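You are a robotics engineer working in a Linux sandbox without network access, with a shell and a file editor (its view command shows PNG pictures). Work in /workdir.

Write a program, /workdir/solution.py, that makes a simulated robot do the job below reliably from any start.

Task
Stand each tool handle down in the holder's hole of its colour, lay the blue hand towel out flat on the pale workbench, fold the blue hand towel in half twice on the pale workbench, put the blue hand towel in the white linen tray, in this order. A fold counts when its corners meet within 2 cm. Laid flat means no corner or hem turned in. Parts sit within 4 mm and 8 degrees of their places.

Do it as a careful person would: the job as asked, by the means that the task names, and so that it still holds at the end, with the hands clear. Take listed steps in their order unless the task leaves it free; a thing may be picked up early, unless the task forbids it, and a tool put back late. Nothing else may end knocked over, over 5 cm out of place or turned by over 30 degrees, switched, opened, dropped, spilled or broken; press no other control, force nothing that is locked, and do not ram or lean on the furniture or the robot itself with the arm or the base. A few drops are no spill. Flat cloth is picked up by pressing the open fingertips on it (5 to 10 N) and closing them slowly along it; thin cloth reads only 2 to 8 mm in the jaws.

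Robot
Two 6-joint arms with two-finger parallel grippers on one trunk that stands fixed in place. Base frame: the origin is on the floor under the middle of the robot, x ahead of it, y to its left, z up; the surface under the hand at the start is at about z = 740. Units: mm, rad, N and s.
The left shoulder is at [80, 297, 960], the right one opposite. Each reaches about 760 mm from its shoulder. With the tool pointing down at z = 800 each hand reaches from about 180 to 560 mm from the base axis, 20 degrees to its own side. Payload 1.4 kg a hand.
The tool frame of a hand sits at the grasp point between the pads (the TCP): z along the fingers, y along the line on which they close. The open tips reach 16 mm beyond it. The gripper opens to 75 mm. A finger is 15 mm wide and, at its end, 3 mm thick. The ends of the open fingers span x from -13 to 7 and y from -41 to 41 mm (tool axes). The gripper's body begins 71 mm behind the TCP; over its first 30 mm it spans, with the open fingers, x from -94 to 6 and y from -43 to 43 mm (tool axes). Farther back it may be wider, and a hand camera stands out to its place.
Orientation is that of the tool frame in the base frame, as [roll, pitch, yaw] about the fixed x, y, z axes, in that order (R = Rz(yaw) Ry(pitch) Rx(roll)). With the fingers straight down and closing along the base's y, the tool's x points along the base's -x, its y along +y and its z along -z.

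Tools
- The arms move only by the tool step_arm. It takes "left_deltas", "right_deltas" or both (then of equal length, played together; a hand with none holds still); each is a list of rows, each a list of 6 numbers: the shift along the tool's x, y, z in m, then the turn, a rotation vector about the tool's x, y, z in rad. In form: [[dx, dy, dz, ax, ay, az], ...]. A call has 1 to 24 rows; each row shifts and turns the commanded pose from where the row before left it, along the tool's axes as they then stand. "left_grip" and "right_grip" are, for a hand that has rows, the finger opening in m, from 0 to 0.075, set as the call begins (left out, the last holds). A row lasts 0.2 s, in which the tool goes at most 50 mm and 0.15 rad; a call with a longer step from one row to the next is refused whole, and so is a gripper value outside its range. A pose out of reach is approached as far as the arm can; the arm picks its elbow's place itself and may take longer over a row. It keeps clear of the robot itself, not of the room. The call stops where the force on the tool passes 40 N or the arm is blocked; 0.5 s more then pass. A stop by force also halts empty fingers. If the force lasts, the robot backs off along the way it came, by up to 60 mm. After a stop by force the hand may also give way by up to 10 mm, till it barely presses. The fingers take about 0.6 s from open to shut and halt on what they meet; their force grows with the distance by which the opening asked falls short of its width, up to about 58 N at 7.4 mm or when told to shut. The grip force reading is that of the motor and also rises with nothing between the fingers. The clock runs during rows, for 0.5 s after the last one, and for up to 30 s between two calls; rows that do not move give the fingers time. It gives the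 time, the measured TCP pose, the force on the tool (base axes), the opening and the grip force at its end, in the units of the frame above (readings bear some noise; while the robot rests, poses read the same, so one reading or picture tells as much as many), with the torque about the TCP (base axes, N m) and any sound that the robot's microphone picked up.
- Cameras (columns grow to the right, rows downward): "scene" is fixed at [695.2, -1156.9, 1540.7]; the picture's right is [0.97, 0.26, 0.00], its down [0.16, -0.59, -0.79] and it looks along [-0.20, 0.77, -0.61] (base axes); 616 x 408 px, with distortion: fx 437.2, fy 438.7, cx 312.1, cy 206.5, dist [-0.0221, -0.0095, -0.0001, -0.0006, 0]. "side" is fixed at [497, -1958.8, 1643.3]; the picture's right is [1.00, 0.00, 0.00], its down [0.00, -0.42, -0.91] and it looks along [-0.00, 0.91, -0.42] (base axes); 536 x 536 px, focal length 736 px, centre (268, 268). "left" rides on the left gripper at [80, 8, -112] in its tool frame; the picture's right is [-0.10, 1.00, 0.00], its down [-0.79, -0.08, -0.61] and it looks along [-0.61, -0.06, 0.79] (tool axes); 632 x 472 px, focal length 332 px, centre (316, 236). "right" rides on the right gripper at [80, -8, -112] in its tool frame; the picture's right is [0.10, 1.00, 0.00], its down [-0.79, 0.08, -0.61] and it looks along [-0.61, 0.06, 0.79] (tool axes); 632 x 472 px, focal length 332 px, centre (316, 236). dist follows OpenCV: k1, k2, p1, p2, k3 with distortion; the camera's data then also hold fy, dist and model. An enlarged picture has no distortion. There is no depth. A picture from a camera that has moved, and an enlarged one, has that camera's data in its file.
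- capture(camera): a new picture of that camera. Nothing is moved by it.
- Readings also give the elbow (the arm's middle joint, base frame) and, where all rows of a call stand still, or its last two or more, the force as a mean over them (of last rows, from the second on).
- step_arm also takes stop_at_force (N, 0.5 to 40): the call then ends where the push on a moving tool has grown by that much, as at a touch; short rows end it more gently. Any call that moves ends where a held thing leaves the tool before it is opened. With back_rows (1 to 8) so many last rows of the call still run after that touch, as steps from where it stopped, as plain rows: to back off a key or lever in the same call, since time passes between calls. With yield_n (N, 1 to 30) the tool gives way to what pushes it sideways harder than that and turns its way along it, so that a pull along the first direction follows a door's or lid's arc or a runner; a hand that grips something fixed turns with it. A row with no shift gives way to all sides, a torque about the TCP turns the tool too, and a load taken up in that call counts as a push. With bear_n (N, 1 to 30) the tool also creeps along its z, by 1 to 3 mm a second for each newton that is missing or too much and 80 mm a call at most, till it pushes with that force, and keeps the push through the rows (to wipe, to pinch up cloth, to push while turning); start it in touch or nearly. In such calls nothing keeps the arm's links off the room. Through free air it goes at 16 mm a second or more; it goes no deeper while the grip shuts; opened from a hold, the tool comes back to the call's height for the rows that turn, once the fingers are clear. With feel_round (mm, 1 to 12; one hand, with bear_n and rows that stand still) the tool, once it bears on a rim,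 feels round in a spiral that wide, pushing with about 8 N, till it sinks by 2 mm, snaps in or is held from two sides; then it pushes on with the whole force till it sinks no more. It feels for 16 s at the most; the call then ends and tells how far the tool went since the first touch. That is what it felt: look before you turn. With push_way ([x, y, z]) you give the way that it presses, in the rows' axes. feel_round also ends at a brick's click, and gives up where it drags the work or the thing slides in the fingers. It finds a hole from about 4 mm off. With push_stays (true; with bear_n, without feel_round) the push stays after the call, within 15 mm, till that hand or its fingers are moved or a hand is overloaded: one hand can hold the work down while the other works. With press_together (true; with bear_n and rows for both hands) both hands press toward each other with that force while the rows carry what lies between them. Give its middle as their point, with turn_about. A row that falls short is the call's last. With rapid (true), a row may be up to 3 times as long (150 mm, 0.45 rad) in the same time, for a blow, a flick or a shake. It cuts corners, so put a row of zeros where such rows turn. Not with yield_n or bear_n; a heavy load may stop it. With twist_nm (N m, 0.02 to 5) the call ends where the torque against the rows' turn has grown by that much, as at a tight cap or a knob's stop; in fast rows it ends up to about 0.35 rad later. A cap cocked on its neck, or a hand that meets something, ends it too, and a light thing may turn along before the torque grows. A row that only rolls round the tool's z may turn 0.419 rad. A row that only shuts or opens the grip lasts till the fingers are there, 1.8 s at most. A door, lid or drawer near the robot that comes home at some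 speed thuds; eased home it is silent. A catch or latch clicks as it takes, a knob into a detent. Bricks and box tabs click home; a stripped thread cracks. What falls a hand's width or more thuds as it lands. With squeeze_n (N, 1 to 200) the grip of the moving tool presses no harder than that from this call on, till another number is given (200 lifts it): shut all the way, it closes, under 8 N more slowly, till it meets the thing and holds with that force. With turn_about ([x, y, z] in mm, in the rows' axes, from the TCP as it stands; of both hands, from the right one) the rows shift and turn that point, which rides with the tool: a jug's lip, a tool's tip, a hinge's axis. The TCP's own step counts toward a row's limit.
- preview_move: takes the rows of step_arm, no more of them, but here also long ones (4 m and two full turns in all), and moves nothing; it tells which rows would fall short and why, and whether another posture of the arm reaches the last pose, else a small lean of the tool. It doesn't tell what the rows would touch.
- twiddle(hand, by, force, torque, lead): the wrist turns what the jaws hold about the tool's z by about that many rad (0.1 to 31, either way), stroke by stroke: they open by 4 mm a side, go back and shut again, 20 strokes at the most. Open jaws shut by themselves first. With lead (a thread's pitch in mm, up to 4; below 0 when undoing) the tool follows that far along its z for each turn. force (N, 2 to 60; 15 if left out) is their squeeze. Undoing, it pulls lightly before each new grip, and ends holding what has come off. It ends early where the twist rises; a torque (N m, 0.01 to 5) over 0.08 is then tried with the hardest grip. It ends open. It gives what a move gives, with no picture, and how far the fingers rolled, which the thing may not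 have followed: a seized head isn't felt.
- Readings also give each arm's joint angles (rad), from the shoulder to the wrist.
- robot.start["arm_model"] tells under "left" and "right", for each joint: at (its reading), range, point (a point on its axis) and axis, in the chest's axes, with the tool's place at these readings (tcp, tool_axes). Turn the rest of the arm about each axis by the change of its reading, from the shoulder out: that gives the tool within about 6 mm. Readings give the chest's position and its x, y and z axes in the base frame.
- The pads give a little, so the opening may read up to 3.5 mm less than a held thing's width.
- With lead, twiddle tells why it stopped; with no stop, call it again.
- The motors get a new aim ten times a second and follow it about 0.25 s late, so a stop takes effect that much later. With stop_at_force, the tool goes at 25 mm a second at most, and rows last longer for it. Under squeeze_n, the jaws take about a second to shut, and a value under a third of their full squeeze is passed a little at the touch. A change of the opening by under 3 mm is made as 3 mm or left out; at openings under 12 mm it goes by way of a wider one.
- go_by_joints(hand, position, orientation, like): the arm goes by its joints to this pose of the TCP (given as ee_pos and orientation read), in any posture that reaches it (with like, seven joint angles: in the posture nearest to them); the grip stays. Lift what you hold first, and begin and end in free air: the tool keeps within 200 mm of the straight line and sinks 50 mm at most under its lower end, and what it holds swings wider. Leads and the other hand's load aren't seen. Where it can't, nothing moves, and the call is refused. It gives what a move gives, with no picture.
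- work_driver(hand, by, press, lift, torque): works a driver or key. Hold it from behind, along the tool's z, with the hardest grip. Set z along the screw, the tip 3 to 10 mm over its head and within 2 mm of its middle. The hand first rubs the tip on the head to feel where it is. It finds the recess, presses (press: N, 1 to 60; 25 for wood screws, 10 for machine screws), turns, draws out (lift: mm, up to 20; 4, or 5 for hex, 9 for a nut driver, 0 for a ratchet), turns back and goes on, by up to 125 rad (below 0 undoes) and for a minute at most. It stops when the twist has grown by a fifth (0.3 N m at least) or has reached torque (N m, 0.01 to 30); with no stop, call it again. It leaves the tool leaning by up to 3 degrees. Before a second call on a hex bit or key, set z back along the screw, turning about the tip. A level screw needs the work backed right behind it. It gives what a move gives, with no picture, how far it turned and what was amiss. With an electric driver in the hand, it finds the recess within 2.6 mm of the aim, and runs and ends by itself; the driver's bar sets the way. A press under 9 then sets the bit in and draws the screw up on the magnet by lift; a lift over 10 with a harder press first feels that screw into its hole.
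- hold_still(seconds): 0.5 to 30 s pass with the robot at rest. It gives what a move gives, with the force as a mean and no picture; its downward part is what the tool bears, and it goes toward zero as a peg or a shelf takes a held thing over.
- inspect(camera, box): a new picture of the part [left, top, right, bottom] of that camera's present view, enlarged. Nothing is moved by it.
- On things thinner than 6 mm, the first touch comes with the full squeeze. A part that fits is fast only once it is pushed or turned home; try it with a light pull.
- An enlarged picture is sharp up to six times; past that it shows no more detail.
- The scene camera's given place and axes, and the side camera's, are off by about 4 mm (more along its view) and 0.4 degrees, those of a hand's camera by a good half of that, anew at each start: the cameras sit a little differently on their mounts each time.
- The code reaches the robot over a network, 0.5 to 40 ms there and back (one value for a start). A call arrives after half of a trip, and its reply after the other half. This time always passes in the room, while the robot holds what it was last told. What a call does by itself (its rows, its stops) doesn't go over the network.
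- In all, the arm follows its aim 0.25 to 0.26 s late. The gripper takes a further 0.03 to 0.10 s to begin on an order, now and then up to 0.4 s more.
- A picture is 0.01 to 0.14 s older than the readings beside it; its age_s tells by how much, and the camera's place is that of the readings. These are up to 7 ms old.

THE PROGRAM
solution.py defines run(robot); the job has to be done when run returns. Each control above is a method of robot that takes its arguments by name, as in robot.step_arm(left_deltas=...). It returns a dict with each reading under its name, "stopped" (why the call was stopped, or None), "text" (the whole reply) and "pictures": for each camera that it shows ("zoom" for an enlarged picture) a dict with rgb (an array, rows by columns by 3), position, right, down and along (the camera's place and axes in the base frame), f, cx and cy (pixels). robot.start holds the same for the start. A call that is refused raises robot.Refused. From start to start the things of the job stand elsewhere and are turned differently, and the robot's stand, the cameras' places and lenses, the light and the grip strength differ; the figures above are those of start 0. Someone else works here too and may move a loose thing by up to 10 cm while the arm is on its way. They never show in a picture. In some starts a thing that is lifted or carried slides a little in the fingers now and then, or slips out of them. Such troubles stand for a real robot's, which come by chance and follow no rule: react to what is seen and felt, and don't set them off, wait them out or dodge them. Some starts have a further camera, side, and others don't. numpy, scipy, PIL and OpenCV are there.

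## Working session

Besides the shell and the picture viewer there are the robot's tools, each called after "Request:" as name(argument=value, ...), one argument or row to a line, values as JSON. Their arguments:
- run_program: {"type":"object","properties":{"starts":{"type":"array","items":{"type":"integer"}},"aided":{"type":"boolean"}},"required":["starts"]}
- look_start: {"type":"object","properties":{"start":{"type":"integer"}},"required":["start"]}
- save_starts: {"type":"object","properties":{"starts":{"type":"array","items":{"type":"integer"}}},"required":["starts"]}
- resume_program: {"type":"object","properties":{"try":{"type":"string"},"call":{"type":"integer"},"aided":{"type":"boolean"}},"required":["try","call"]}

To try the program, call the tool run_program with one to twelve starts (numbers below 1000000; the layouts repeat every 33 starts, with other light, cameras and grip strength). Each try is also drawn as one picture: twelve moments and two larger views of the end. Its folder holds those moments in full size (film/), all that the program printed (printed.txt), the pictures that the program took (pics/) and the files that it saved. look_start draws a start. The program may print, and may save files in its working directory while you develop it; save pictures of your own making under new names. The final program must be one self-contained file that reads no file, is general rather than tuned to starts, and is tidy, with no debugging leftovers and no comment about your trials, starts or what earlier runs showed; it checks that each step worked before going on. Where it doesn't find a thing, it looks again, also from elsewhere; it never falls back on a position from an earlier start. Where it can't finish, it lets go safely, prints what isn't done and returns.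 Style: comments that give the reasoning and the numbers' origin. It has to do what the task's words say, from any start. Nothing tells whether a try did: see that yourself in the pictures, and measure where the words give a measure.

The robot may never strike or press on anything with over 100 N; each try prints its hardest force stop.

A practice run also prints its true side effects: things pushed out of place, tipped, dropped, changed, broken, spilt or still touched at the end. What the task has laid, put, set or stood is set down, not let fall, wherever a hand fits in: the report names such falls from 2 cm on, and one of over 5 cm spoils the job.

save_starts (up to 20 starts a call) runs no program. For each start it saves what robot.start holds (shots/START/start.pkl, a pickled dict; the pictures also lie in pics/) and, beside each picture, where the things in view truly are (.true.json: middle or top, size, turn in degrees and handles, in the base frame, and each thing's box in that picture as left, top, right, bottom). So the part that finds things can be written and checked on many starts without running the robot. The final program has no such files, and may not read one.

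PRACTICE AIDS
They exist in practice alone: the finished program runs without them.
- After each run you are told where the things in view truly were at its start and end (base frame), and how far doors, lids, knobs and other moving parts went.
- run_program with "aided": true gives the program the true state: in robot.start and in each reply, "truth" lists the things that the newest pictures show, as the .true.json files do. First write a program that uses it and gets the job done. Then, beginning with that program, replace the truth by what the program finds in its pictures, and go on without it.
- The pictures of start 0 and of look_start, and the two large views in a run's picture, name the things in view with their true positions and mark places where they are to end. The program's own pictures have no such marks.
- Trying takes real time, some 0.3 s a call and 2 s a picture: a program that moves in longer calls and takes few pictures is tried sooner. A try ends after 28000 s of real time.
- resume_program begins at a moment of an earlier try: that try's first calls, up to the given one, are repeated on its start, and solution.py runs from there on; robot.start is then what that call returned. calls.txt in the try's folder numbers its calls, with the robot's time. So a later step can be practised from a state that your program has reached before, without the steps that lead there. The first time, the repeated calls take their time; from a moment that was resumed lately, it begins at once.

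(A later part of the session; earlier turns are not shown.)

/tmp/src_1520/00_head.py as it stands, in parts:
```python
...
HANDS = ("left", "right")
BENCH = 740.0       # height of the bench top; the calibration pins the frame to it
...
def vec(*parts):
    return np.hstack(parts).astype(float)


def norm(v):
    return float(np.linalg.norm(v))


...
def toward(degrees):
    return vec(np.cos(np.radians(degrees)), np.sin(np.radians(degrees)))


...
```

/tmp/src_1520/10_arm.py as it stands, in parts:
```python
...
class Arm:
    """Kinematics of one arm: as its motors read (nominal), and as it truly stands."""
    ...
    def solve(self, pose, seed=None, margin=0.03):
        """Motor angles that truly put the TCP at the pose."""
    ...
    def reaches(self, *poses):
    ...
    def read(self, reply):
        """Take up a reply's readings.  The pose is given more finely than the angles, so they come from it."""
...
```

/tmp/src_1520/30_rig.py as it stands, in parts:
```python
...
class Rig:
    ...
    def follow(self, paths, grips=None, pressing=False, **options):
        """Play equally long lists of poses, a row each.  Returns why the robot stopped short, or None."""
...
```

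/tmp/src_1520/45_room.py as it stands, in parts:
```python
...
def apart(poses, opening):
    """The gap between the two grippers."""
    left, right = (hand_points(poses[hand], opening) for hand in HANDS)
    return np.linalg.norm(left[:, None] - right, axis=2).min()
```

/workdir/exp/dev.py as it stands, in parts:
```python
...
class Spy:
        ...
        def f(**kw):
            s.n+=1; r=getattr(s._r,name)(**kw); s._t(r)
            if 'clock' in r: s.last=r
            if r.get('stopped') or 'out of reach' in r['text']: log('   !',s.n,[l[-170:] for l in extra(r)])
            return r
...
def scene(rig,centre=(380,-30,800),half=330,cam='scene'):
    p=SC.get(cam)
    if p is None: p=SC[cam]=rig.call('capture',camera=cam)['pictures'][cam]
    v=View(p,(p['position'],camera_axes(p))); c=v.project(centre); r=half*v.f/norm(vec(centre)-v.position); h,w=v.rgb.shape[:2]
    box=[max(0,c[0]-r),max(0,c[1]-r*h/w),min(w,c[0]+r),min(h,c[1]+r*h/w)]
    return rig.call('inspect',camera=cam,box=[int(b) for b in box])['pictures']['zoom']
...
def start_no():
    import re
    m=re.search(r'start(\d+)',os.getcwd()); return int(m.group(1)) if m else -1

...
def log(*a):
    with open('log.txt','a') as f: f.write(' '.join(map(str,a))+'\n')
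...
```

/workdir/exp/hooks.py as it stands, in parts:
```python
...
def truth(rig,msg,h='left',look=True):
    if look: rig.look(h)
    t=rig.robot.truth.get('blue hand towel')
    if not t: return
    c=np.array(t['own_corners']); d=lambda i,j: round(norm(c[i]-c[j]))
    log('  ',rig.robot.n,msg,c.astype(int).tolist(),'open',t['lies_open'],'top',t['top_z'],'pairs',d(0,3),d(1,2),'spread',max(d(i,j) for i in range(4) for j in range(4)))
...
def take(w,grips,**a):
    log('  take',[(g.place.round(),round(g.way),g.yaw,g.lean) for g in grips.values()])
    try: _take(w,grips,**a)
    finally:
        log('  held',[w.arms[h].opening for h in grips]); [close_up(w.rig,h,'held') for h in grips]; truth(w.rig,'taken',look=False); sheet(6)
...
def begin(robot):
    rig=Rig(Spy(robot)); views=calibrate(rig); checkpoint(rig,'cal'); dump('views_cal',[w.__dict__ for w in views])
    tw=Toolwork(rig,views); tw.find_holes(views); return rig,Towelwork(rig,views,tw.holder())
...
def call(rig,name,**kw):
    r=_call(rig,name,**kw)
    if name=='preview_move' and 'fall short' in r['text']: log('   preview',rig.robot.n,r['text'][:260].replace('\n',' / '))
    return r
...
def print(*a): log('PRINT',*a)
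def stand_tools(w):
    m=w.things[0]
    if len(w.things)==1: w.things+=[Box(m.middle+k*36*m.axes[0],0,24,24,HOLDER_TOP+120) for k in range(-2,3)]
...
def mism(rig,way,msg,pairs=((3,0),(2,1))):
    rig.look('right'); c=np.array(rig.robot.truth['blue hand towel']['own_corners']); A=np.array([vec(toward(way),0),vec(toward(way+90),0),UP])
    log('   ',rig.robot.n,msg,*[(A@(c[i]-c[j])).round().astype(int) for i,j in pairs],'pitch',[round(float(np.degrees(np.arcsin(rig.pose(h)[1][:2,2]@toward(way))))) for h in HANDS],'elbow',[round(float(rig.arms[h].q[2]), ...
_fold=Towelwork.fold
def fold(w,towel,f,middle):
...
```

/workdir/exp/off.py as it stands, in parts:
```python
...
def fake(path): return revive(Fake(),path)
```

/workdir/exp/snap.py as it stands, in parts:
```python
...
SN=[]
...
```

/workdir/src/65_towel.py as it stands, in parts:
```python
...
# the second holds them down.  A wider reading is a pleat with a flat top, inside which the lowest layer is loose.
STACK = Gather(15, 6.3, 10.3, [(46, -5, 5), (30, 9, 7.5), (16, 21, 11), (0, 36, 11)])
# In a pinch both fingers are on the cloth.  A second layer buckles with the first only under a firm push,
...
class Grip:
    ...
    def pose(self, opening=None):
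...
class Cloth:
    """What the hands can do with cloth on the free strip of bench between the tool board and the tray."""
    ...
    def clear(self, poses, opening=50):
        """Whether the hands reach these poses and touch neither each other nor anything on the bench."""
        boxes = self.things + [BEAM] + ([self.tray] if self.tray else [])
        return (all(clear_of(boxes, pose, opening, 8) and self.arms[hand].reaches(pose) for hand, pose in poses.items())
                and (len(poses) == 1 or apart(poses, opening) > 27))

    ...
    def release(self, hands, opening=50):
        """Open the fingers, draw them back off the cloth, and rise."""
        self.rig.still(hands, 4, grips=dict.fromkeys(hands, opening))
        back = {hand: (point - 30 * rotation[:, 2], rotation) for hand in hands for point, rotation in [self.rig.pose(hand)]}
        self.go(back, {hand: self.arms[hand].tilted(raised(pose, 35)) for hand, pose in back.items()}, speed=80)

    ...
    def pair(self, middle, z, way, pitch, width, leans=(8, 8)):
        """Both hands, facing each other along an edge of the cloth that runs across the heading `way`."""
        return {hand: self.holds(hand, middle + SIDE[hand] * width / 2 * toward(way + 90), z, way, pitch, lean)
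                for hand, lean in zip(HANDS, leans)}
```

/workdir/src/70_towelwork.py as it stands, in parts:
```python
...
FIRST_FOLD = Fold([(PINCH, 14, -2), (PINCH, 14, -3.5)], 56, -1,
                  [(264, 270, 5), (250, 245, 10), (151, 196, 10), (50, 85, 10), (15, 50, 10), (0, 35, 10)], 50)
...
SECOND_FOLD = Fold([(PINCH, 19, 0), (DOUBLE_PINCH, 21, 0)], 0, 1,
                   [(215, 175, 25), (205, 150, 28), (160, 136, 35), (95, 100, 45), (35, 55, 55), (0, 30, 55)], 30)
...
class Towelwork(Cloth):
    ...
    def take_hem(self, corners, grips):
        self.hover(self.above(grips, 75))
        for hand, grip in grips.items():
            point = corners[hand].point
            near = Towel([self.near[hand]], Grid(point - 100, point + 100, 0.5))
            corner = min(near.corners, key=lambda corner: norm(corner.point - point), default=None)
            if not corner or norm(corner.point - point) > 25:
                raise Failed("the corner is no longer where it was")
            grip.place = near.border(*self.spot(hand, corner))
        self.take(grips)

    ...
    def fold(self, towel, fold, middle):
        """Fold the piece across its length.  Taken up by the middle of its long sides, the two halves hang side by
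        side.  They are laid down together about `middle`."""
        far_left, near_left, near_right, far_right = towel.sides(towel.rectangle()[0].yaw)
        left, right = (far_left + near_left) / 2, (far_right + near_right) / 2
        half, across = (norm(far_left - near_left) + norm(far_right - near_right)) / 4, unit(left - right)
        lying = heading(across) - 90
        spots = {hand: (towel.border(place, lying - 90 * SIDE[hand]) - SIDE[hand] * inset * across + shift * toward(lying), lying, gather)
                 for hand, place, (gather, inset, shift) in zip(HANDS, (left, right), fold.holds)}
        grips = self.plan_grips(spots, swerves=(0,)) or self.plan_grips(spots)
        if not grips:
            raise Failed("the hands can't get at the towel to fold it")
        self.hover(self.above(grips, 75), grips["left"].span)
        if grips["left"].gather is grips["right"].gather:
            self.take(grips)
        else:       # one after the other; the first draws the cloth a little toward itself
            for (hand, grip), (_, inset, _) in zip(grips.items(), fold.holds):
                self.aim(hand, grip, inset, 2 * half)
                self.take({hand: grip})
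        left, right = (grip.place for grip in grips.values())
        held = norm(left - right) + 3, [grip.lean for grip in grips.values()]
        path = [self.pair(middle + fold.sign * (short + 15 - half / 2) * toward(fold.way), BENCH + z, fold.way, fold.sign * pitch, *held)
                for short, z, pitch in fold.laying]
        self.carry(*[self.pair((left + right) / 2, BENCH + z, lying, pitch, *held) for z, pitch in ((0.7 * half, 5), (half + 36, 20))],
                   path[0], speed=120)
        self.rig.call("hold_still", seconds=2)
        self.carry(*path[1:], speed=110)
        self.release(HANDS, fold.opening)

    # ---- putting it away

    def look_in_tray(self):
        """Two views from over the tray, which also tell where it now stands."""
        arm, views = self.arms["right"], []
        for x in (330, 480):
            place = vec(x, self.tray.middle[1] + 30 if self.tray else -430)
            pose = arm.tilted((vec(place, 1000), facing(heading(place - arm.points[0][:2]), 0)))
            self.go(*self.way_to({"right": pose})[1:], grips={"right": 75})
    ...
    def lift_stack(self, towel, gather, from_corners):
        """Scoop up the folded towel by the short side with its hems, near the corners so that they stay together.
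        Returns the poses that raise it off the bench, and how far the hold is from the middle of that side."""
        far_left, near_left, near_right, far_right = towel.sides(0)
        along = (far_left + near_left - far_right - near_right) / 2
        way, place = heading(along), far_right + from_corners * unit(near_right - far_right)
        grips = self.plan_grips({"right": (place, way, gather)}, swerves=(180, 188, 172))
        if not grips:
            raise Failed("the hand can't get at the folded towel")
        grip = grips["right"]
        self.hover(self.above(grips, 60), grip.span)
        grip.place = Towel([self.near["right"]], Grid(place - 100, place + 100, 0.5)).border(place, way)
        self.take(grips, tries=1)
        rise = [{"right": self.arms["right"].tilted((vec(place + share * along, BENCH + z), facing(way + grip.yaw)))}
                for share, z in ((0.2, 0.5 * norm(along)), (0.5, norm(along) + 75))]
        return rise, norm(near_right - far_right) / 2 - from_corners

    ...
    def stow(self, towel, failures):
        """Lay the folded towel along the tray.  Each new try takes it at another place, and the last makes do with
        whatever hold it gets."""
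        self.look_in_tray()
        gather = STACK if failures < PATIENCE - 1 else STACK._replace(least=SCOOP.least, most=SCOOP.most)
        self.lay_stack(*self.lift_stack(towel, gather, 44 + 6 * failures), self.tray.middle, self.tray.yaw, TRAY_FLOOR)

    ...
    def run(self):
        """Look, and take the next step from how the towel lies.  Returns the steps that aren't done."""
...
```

View /tmp/m.png

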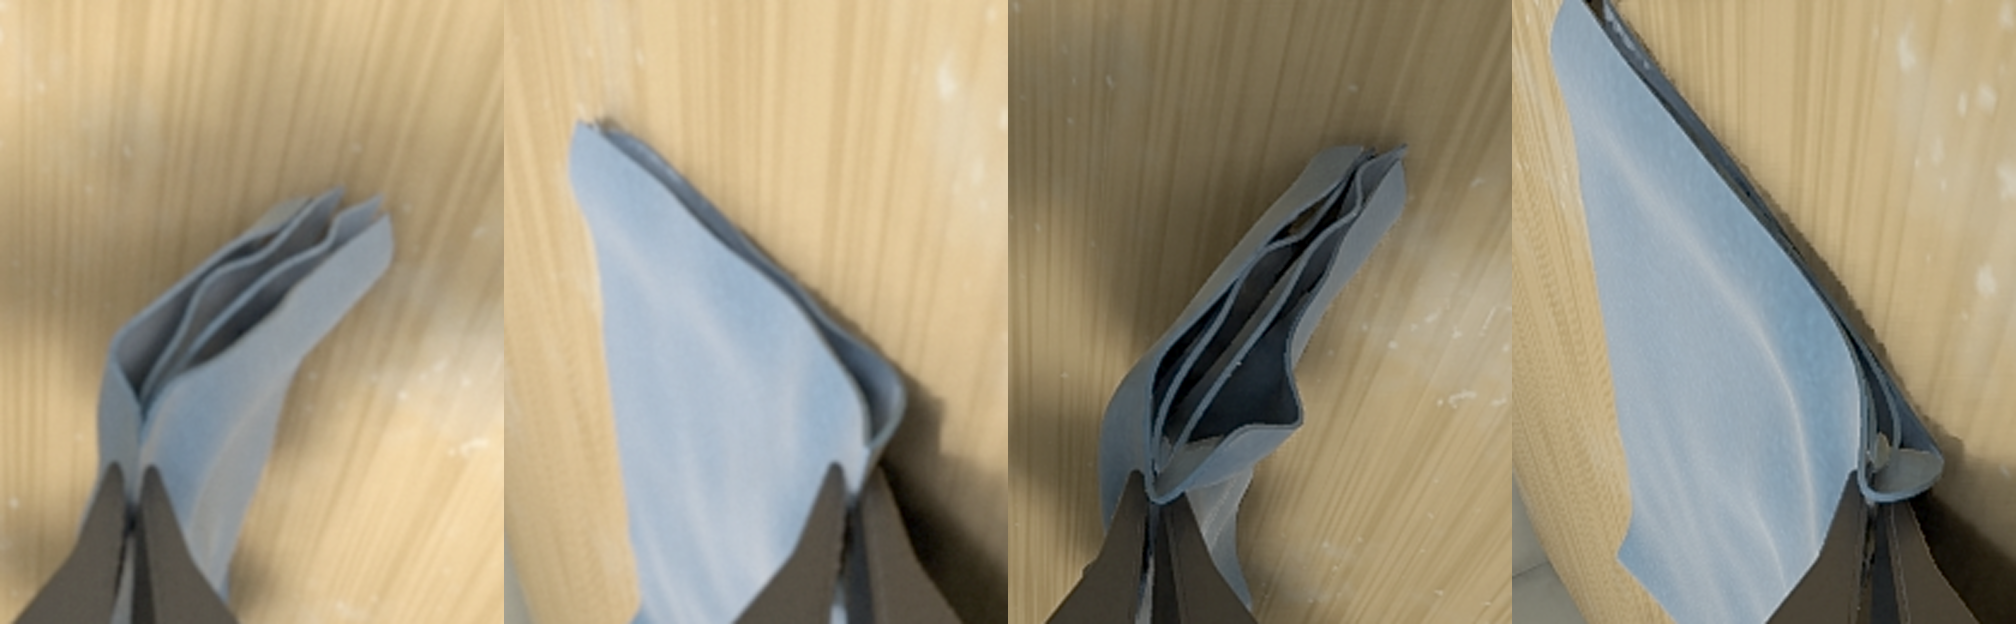

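```bash
cd /workdir && python3 - <<'E'
p='src/70_towelwork.py'; s=open(p).read()
a=s.index("        left, right = (grip.place for grip in grips.values())\n        held"); b=s.index("    # ---- putting it away")
s=s[:a]+'''        left, right = (grip.place for grip in grips.values())
        held = norm(left - right) + 3, [grip.lean for grip in grips.values()]
        self.carry(*[self.pair((left + right) / 2, BENCH + z, lying, pitch, *held) for z, pitch in ((0.7 * half, 5), (half + 36, 20))],
                   speed=120)
        self.lay_fold(fold, middle + fold.sign * (15 - half / 2) * toward(fold.way), held)
        self.release(HANDS, fold.opening)

    def lay_fold(self, fold, end, held):
        path = [self.pair(end + fold.sign * short * toward(fold.way), BENCH + z, fold.way, fold.sign * pitch, *held)
                for short, z, pitch in fold.laying]
        self.carry(path[0], speed=120)
        self.rig.call("hold_still", seconds=2)
        self.carry(*path[1:], speed=110)

'''+s[b:]
s=s.replace("self.take(grips, tries=1)","self.take(grips)").replace("44 + 6 * failures","62 + 6 * failures")
open(p,'w').write(s)
p='src/65_towel.py'; s=open(p).read()
s=s.replace("[(46, -5, 5), (30, 9, 7.5), (16, 21, 11), (0, 36, 11)]","[(43, -5, 5.3), (30, 7, 7.5), (16, 19, 11), (0, 34, 11)]")
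open(p,'w').write(s)
p='exp/hooks.py'; s=open(p).read()
a=s.index("_fold=Towelwork.fold"); b=s.index("_aim=")
s=s[:a]+'''_lf=Towelwork.lay_fold
def lf(w,f,*a):
    _lf(w,f,*a); mism(w.rig,f.way,'laid',((3,0),(2,1)) if f is FIRST_FOLD else ((3,0),(1,0),(2,0)))
Towelwork.lay_fold=lf
def layers(w,way,msg):
    w.rig.call('capture',camera='right'); c=np.array(w.rig.robot.truth['blue hand towel']['own_corners'])[[3,0,1,2]]; sp=round(max(norm(a-b) for a in c for b in c)); c=c-w.rig.pose('right')[0]
    log('   ',w.rig.robot.n,msg,'along',(c[:,:2]@toward(way)).round(),'across',(c[:,:2]@toward(way-90)).round(),'z',c[:,2].round(),'spread',sp)
_ls=Towelwork.lay_stack
def ls(w,rise,aside,middle,yaw,floor):
    n=[0]; layers(w,90,'held')
    def carry(*a,**k):
        Cloth.carry(w,*a,**k); n[0]+=1; layers(w,yaw,['hang','laid'][n[0]-1])
        if n[0]==1: SN.append(cv2.resize(scene(w.rig,w.rig.pose('right')[0]-(0,0,110),260)['rgb'][...,:3],(400,299)))
    w.carry=carry
    try: _ls(w,rise,aside,middle,yaw,floor)
    finally: del w.carry
Towelwork.lay_stack=ls
_pg=Cloth.plan_grips
def pg(w,spots,**k):
    g=_pg(w,spots,**k)
    if g and g.get('right') and g['right'].gather.push==15: g['right'].lean=8
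    return g
Cloth.plan_grips=pg
'''+s[b:]
open(p,'w').write(s)
E
cat > exp/t84.py <<'E'
LIMIT=10
_s2=Cloth.survey
def s2(w):
    if NS[0]>=LIMIT: raise RuntimeError('enough')
    _s2(w)
Cloth.survey=s2
NOW=SECOND_FOLD.laying
HIGH=[(290,152,70),(280,131,70),(228,117,68),(160,102,64),(95,80,60),(35,50,57),(0,30,55)]
V={'now':(NOW,0,0),'high':(HIGH,0,0),
   'low':([(190,175,3),(182,152,3),(135,138,10),(82,100,35),(35,55,52),(0,30,55)],0,0),
   'quick':([(215,160,35),(140,135,40),(65,88,48),(15,48,54),(0,30,55)],0,1),
   'quickhigh':([(290,145,70),(205,122,66),(120,92,62),(45,58,58),(0,30,55)],0,1),
   'taut':(NOW,10,0),'hightaut':(HIGH,10,0)}
def one(w,name,end,held):
    laying,more,rapid=V[name]; rig=w.rig
    def at(short,z,pitch): return w.pair(end+(short,0),BENCH+z,0,pitch,held[0]+more,held[1])
    path=[at(*s) for s in laying]
    if rig.pose('right')[0][2]<BENCH+60: w.carry(at(90,130,35),at(150,185,laying[0][2]),path[0],speed=190)
    else: w.carry(path[0],speed=120)
    rig.call('hold_still',seconds=1.5)
    def m():
        rig.call('capture',camera='right'); c=np.array(rig.robot.truth['blue hand towel']['own_corners'])[[3,0,1,2]]; return c,round(max(norm(a-b) for a in c for b in c))
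    h,_=m(); hx=h[:,0]-rig.pose('right')[0][0]; wd=norm(rig.pose('left')[0]-rig.pose('right')[0])-held[0]
    if rapid: t=rig.follow({k:[p[k] for p in path[1:]] for k in HANDS},rapid=True); t and log('   trouble',t)
    else: w.carry(*path[1:],speed=110)
    c,sp=m(); d=(c-c[1]).astype(int)
    log('LAY %-9s'%name,'spread %2d'%sp,'x',d[[0,2,3],0],'y',d[[0,2,3],1],'| hang x',hx.round().astype(int),'z',(h[:,2]-BENCH).astype(int),'wd',round(wd),'n',rig.robot.n); return sp
_lf2=Towelwork.lay_fold
def lf2(w,f,end,held):
    if f is FIRST_FOLD: return _lf2(w,f,end,held)
    names=list(V); k=start_no()%7; names=names[k:]+names[:k]; res={n:0 for n in names}
    for n in names+names[::-1]:
        try: res[n]+=one(w,n,end,held)
        except Failed as e: log('LAY',n,'failed',e); res[n]+=99
    best=min(res,key=res.get)
    for _ in range(3):
        if one(w,best,end,held)<14: break
Towelwork.lay_fold=lf2
def main(robot):
    rig,w=begin(robot); stand_tools(w); log('edge',w.edge,'limit',w.limit,'tray',w.tray and (w.tray.middle,w.tray.yaw)); print('left over',w.run())
E
./build.sh exp/snap.py exp/hooks.py exp/t84.py && cat > /tmp/b.py <<'E'
exec(open('/workdir/exp/off.py').read())
import builtins
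rig,w=fake('127_start497/cp_05')
for name,(laying,more,r) in {'high':([(290,152,70),(280,131,70),(228,117,68),(160,102,64),(95,80,60),(35,50,57),(0,30,55)],0,0),'low':([(190,175,3),(182,152,3),(135,138,10)],0,0),'q':([(215,160,35)],0,0)}.items():
    for s,z,p in laying:
        P=w.pair(vec(376+s,w.y-20),BENCH+z,0,p,195,[13,8])
        builtins.print(name,s,z,p,[(w.arms[h].reaches(P[h]),round(np.degrees(np.arcsin(P[h][1][0,2]))),round(w.arms[h].solve(P[h],Arm.MIDDLING)[2],2)) for h in HANDS],round(apart(P,10)),w.clear(P,10))
E
python3 /tmp/b.py
```

```text
high 290 152 70 [(True, 66, np.float64(1.29)), (True, 69, np.float64(1.74))] 28 True
high 280 131 70 [(True, 66, np.float64(1.36)), (True, 69, np.float64(1.8))] 28 True
high 228 117 68 [(True, 65, np.float64(1.62)), (True, 67, np.float64(2.04))] 28 False
high 160 102 64 [(True, 61, np.float64(1.88)), (True, 63, np.float64(2.3))] 28 True
high 95 80 60 [(True, 58, np.float64(2.07)), (True, 59, np.float64(2.52))] 28 True
high 35 50 57 [(True, 55, np.float64(2.22)), (True, 56, np.float64(2.7))] 28 True
high 0 30 55 [(True, 53, np.float64(2.28)), (True, 54, np.float64(2.78))] 28 True
low 190 175 3 [(True, 19, np.float64(0.75)), (True, 8, np.float64(0.64))] 41 True
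low 182 152 3 [(True, 15, np.float64(0.64)), (True, 3, np.float64(0.52))] 38 True
low 135 138 10 [(True, 10, np.float64(0.71)), (True, 10, np.float64(1.36))] 28 True
q 215 160 35 [(True, 34, np.float64(0.96)), (True, 35, np.float64(1.51))] 28 True
```

Request:
run_program(
  starts=[531,534,504,505,508],
  aided=true,
)

```text
start 531: the program ran to its end; ended at 831 s after 633 calls; force stops 0; side effects: none; picture: runs/128_start531/film.png
truly, at the start (base frame, mm): clay tool holder middle [512.0, 290.0, 771.0], turned -90.0 degrees; red round brush middle [252.0, 295.0, 767.0], turned 135.0 degrees; blue flat brush middle [297.0, 296.0, 767.0], turned 135.0 degrees; green loop tool middle [342.0, 293.0, 767.0], turned 134.0 degrees; yellow ball tool middle [387.0, 295.0, 767.0], turned 139.0 degrees; black paddle tool middle [432.0, 294.0, 767.0], turned 137.0 degrees; blue hand towel middle [371.0, -109.0, 757.0], its own corners [[438.0, -85.0, 741.0], [466.0, -171.0, 789.0], [339.0, -223.0, 741.0], [176.0, -31.0, 734.0]], 35% lying open; pale workbench top [532.0, -100.0, 740.0], turned -90.0 degrees; kit tray top [418.0, -390.0, 744.0], turned -84.0 degrees; tool rest middle [342.0, 324.0, 757.0], turned -90.0 degrees; tool board middle [387.0, 290.0, 744.0], turned -90.0 degrees; white linen tray middle [418.0, -390.0, 755.0], turned -84.0 degrees
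truly, at the end (base frame, mm): clay tool holder middle [512.0, 290.0, 771.0], turned -90.0 degrees; red round brush middle [252.0, 295.0, 767.0], turned 135.0 degrees; blue flat brush middle [297.0, 296.0, 767.0], turned 135.0 degrees; green loop tool middle [342.0, 293.0, 767.0], turned 134.0 degrees; yellow ball tool middle [387.0, 295.0, 767.0], turned 139.0 degrees; black paddle tool middle [432.0, 294.0, 767.0], turned 137.0 degrees; blue hand towel middle [446.0, -72.0, 749.0], its own corners [[537.0, -131.0, 741.0], [511.0, -145.0, 746.0], [471.0, -164.0, 756.0], [499.0, -163.0, 753.0]], 25% lying open; pale workbench top [532.0, -100.0, 740.0], turned -90.0 degrees; kit tray top [418.0, -390.0, 744.0], turned -84.0 degrees; white linen tray middle [418.0, -390.0, 755.0], turned -84.0 degrees; tool rest middle [342.0, 324.0, 757.0], turned -90.0 degrees; tool board middle [387.0, 290.0, 744.0], turned -90.0 degrees; folded teal t-shirt middle [643.0, -401.0, 540.0], turned -89.0 degrees

start 534: the program ran to its end; ended at 518 s after 390 calls; force stops 0; side effects: none; picture: runs/128_start534/film.png
truly, at the start (base frame, mm): clay tool holder middle [512.0, 290.0, 771.0], turned -90.0 degrees; red round brush middle [252.0, 295.0, 767.0], turned 135.0 degrees; blue flat brush middle [297.0, 296.0, 767.0], turned 135.0 degrees; green loop tool middle [342.0, 293.0, 767.0], turned 134.0 degrees; yellow ball tool middle [387.0, 295.0, 767.0], turned 139.0 degrees; black paddle tool middle [432.0, 294.0, 767.0], turned 137.0 degrees; blue hand towel middle [371.0, -108.0, 757.0], its own corners [[438.0, -85.0, 741.0], [466.0, -171.0, 789.0], [339.0, -223.0, 741.0], [176.0, -31.0, 734.0]], 35% lying open; pale workbench top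 [532.0, -100.0, 740.0], turned -90.0 degrees; kit tray top [437.0, -537.0, 744.0], turned -97.0 degrees; tool rest middle [342.0, 324.0, 757.0], turned -90.0 degrees; tool board middle [387.0, 290.0, 744.0], turned -90.0 degrees
truly, at the end (base frame, mm): clay tool holder middle [512.0, 290.0, 771.0], turned -90.0 degrees; red round brush middle [252.0, 295.0, 767.0], turned 135.0 degrees; blue flat brush middle [297.0, 296.0, 767.0], turned 135.0 degrees; green loop tool middle [342.0, 293.0, 767.0], turned 134.0 degrees; yellow ball tool middle [387.0, 295.0, 767.0], turned 139.0 degrees; black paddle tool middle [432.0, 294.0, 767.0], turned 137.0 degrees; blue hand towel middle [333.0, 61.0, 749.0], its own corners [[472.0, 134.0, 741.0], [492.0, 106.0, 748.0], [357.0, -114.0, 741.0], [371.0, -103.0, 752.0]], 38% lying open; pale workbench top [532.0, -100.0, 740.0], turned -90.0 degrees; kit tray top [437.0, -537.0, 744.0], turned -97.0 degrees; tool board middle [387.0, 290.0, 744.0], turned -90.0 degrees; tool rest middle [342.0, 324.0, 757.0], turned -90.0 degrees

start 504: the program ran to its end; ended at 689 s after 484 calls; force stops 0; side effects: none; picture: runs/128_start504/film.png
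truly, at the start (base frame, mm): clay tool holder middle [562.0, 240.0, 771.0], turned -90.0 degrees; red round brush middle [302.0, 245.0, 767.0], turned 135.0 degrees; blue flat brush middle [347.0, 246.0, 767.0], turned 135.0 degrees; green loop tool middle [392.0, 243.0, 767.0], turned 134.0 degrees; yellow ball tool middle [437.0, 245.0, 767.0], turned 139.0 degrees; black paddle tool middle [482.0, 244.0, 767.0], turned 137.0 degrees; blue hand towel middle [421.0, -159.0, 757.0], its own corners [[488.0, -135.0, 741.0], [516.0, -221.0, 789.0], [389.0, -273.0, 741.0], [226.0, -81.0, 734.0]], 35% lying open; pale workbench top [582.0, -150.0, 740.0], turned -90.0 degrees; kit tray top [426.0, -484.0, 744.0], turned -83.0 degrees; tool rest middle [392.0, 274.0, 757.0], turned -90.0 degrees; tool board middle [437.0, 240.0, 744.0], turned -90.0 degrees
truly, at the end (base frame, mm): clay tool holder middle [562.0, 240.0, 771.0], turned -90.0 degrees; red round brush middle [302.0, 245.0, 767.0], turned 135.0 degrees; blue flat brush middle [347.0, 246.0, 767.0], turned 135.0 degrees; green loop tool middle [392.0, 243.0, 767.0], turned 134.0 degrees; yellow ball tool middle [437.0, 245.0, 767.0], turned 138.0 degrees; black paddle tool middle [482.0, 244.0, 767.0], turned 137.0 degrees; blue hand towel middle [307.0, -28.0, 754.0], its own corners [[421.0, 89.0, 748.0], [335.0, 88.0, 741.0], [366.0, -192.0, 745.0], [366.0, -210.0, 751.0]], 38% lying open; pale workbench top [582.0, -150.0, 740.0], turned -90.0 degrees; kit tray top [426.0, -484.0, 744.0], turned -83.0 degrees; tool rest middle [392.0, 274.0, 757.0], turned -90.0 degrees; tool board middle [437.0, 240.0, 744.0], turned -90.0 degrees; white linen tray middle [426.0, -484.0, 755.0], turned -83.0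 degrees

start 505: the program ran to its end; ended at 744 s after 575 calls; force stops 0; side effects: none; picture: runs/128_start505/film.png
truly, at the start (base frame, mm): clay tool holder middle [512.0, 290.0, 771.0], turned -90.0 degrees; red round brush middle [252.0, 295.0, 767.0], turned 135.0 degrees; blue flat brush middle [297.0, 296.0, 767.0], turned 135.0 degrees; green loop tool middle [342.0, 293.0, 767.0], turned 134.0 degrees; yellow ball tool middle [387.0, 295.0, 767.0], turned 139.0 degrees; black paddle tool middle [432.0, 294.0, 767.0], turned 137.0 degrees; blue hand towel middle [371.0, -108.0, 757.0], its own corners [[438.0, -85.0, 741.0], [466.0, -171.0, 789.0], [339.0, -223.0, 741.0], [176.0, -31.0, 734.0]], 35% lying open; pale workbench top [532.0, -100.0, 740.0], turned -90.0 degrees; kit tray top [428.0, -524.0, 744.0], turned -82.0 degrees; tool rest middle [342.0, 324.0, 757.0], turned -90.0 degrees; tool board middle [387.0, 290.0, 744.0], turned -90.0 degrees
truly, at the end (base frame, mm): clay tool holder middle [512.0, 290.0, 771.0], turned -90.0 degrees; red round brush middle [252.0, 295.0, 767.0], turned 135.0 degrees; blue flat brush middle [297.0, 296.0, 767.0], turned 135.0 degrees; green loop tool middle [342.0, 293.0, 767.0], turned 134.0 degrees; yellow ball tool middle [387.0, 295.0, 767.0], turned 139.0 degrees; black paddle tool middle [432.0, 294.0, 767.0], turned 137.0 degrees; blue hand towel middle [396.0, 45.0, 748.0], its own corners [[553.0, 86.0, 741.0], [483.0, 122.0, 753.0], [432.0, -109.0, 741.0], [405.0, -97.0, 741.0]], 37% lying open; pale workbench top [532.0, -100.0, 740.0], turned -90.0 degrees; kit tray top [428.0, -524.0, 744.0], turned -82.0 degrees; tool board middle [387.0, 290.0,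 744.0], turned -90.0 degrees; tool rest middle [342.0, 324.0, 757.0], turned -90.0 degrees; white linen tray middle [428.0, -524.0, 755.0], turned -82.0 degrees

start 508: the program ran to its end; ended at 485 s after 375 calls; force stops 0; side effects: none; picture: runs/128_start508/film.png
truly, at the start (base frame, mm): clay tool holder middle [512.0, 290.0, 771.0], turned -90.0 degrees; red round brush middle [252.0, 295.0, 767.0], turned 135.0 degrees; blue flat brush middle [297.0, 296.0, 767.0], turned 135.0 degrees; green loop tool middle [342.0, 293.0, 767.0], turned 134.0 degrees; yellow ball tool middle [387.0, 295.0, 767.0], turned 139.0 degrees; black paddle tool middle [432.0, 294.0, 767.0], turned 137.0 degrees; blue hand towel middle [371.0, -108.0, 757.0], its own corners [[438.0, -85.0, 741.0], [466.0, -171.0, 789.0], [339.0, -223.0, 741.0], [176.0, -31.0, 734.0]], 35% lying open; pale workbench top [532.0, -100.0, 740.0], turned -90.0 degrees; kit tray top [446.0, -397.0, 744.0], turned -97.0 degrees; tool rest middle [342.0, 324.0, 757.0], turned -90.0 degrees; tool board middle [387.0, 290.0, 744.0], turned -90.0 degrees
truly, at the end (base frame, mm): clay tool holder middle [512.0, 290.0, 771.0], turned -90.0 degrees; red round brush middle [252.0, 295.0, 767.0], turned 135.0 degrees; blue flat brush middle [297.0, 296.0, 767.0], turned 135.0 degrees; green loop tool middle [342.0, 293.0, 767.0], turned 134.0 degrees; yellow ball tool middle [387.0, 295.0, 767.0], turned 139.0 degrees; black paddle tool middle [432.0, 294.0, 767.0], turned 137.0 degrees; blue hand towel middle [436.0, -15.0, 742.0], its own corners [[254.0, -41.0, 741.0], [510.0, -184.0, 741.0], [510.0, -190.0, 741.0], [252.0, -43.0, 741.0]], 51% lying open; pale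 workbench top [532.0, -100.0, 740.0], turned -90.0 degrees; kit tray top [446.0, -397.0, 744.0], turned -97.0 degrees; tool board middle [387.0, 290.0, 744.0], turned -90.0 degrees; tool rest middle [342.0, 324.0, 757.0], turned -90.0 degrees; white linen tray middle [446.0, -397.0, 755.0], turned -97.0 degrees
```

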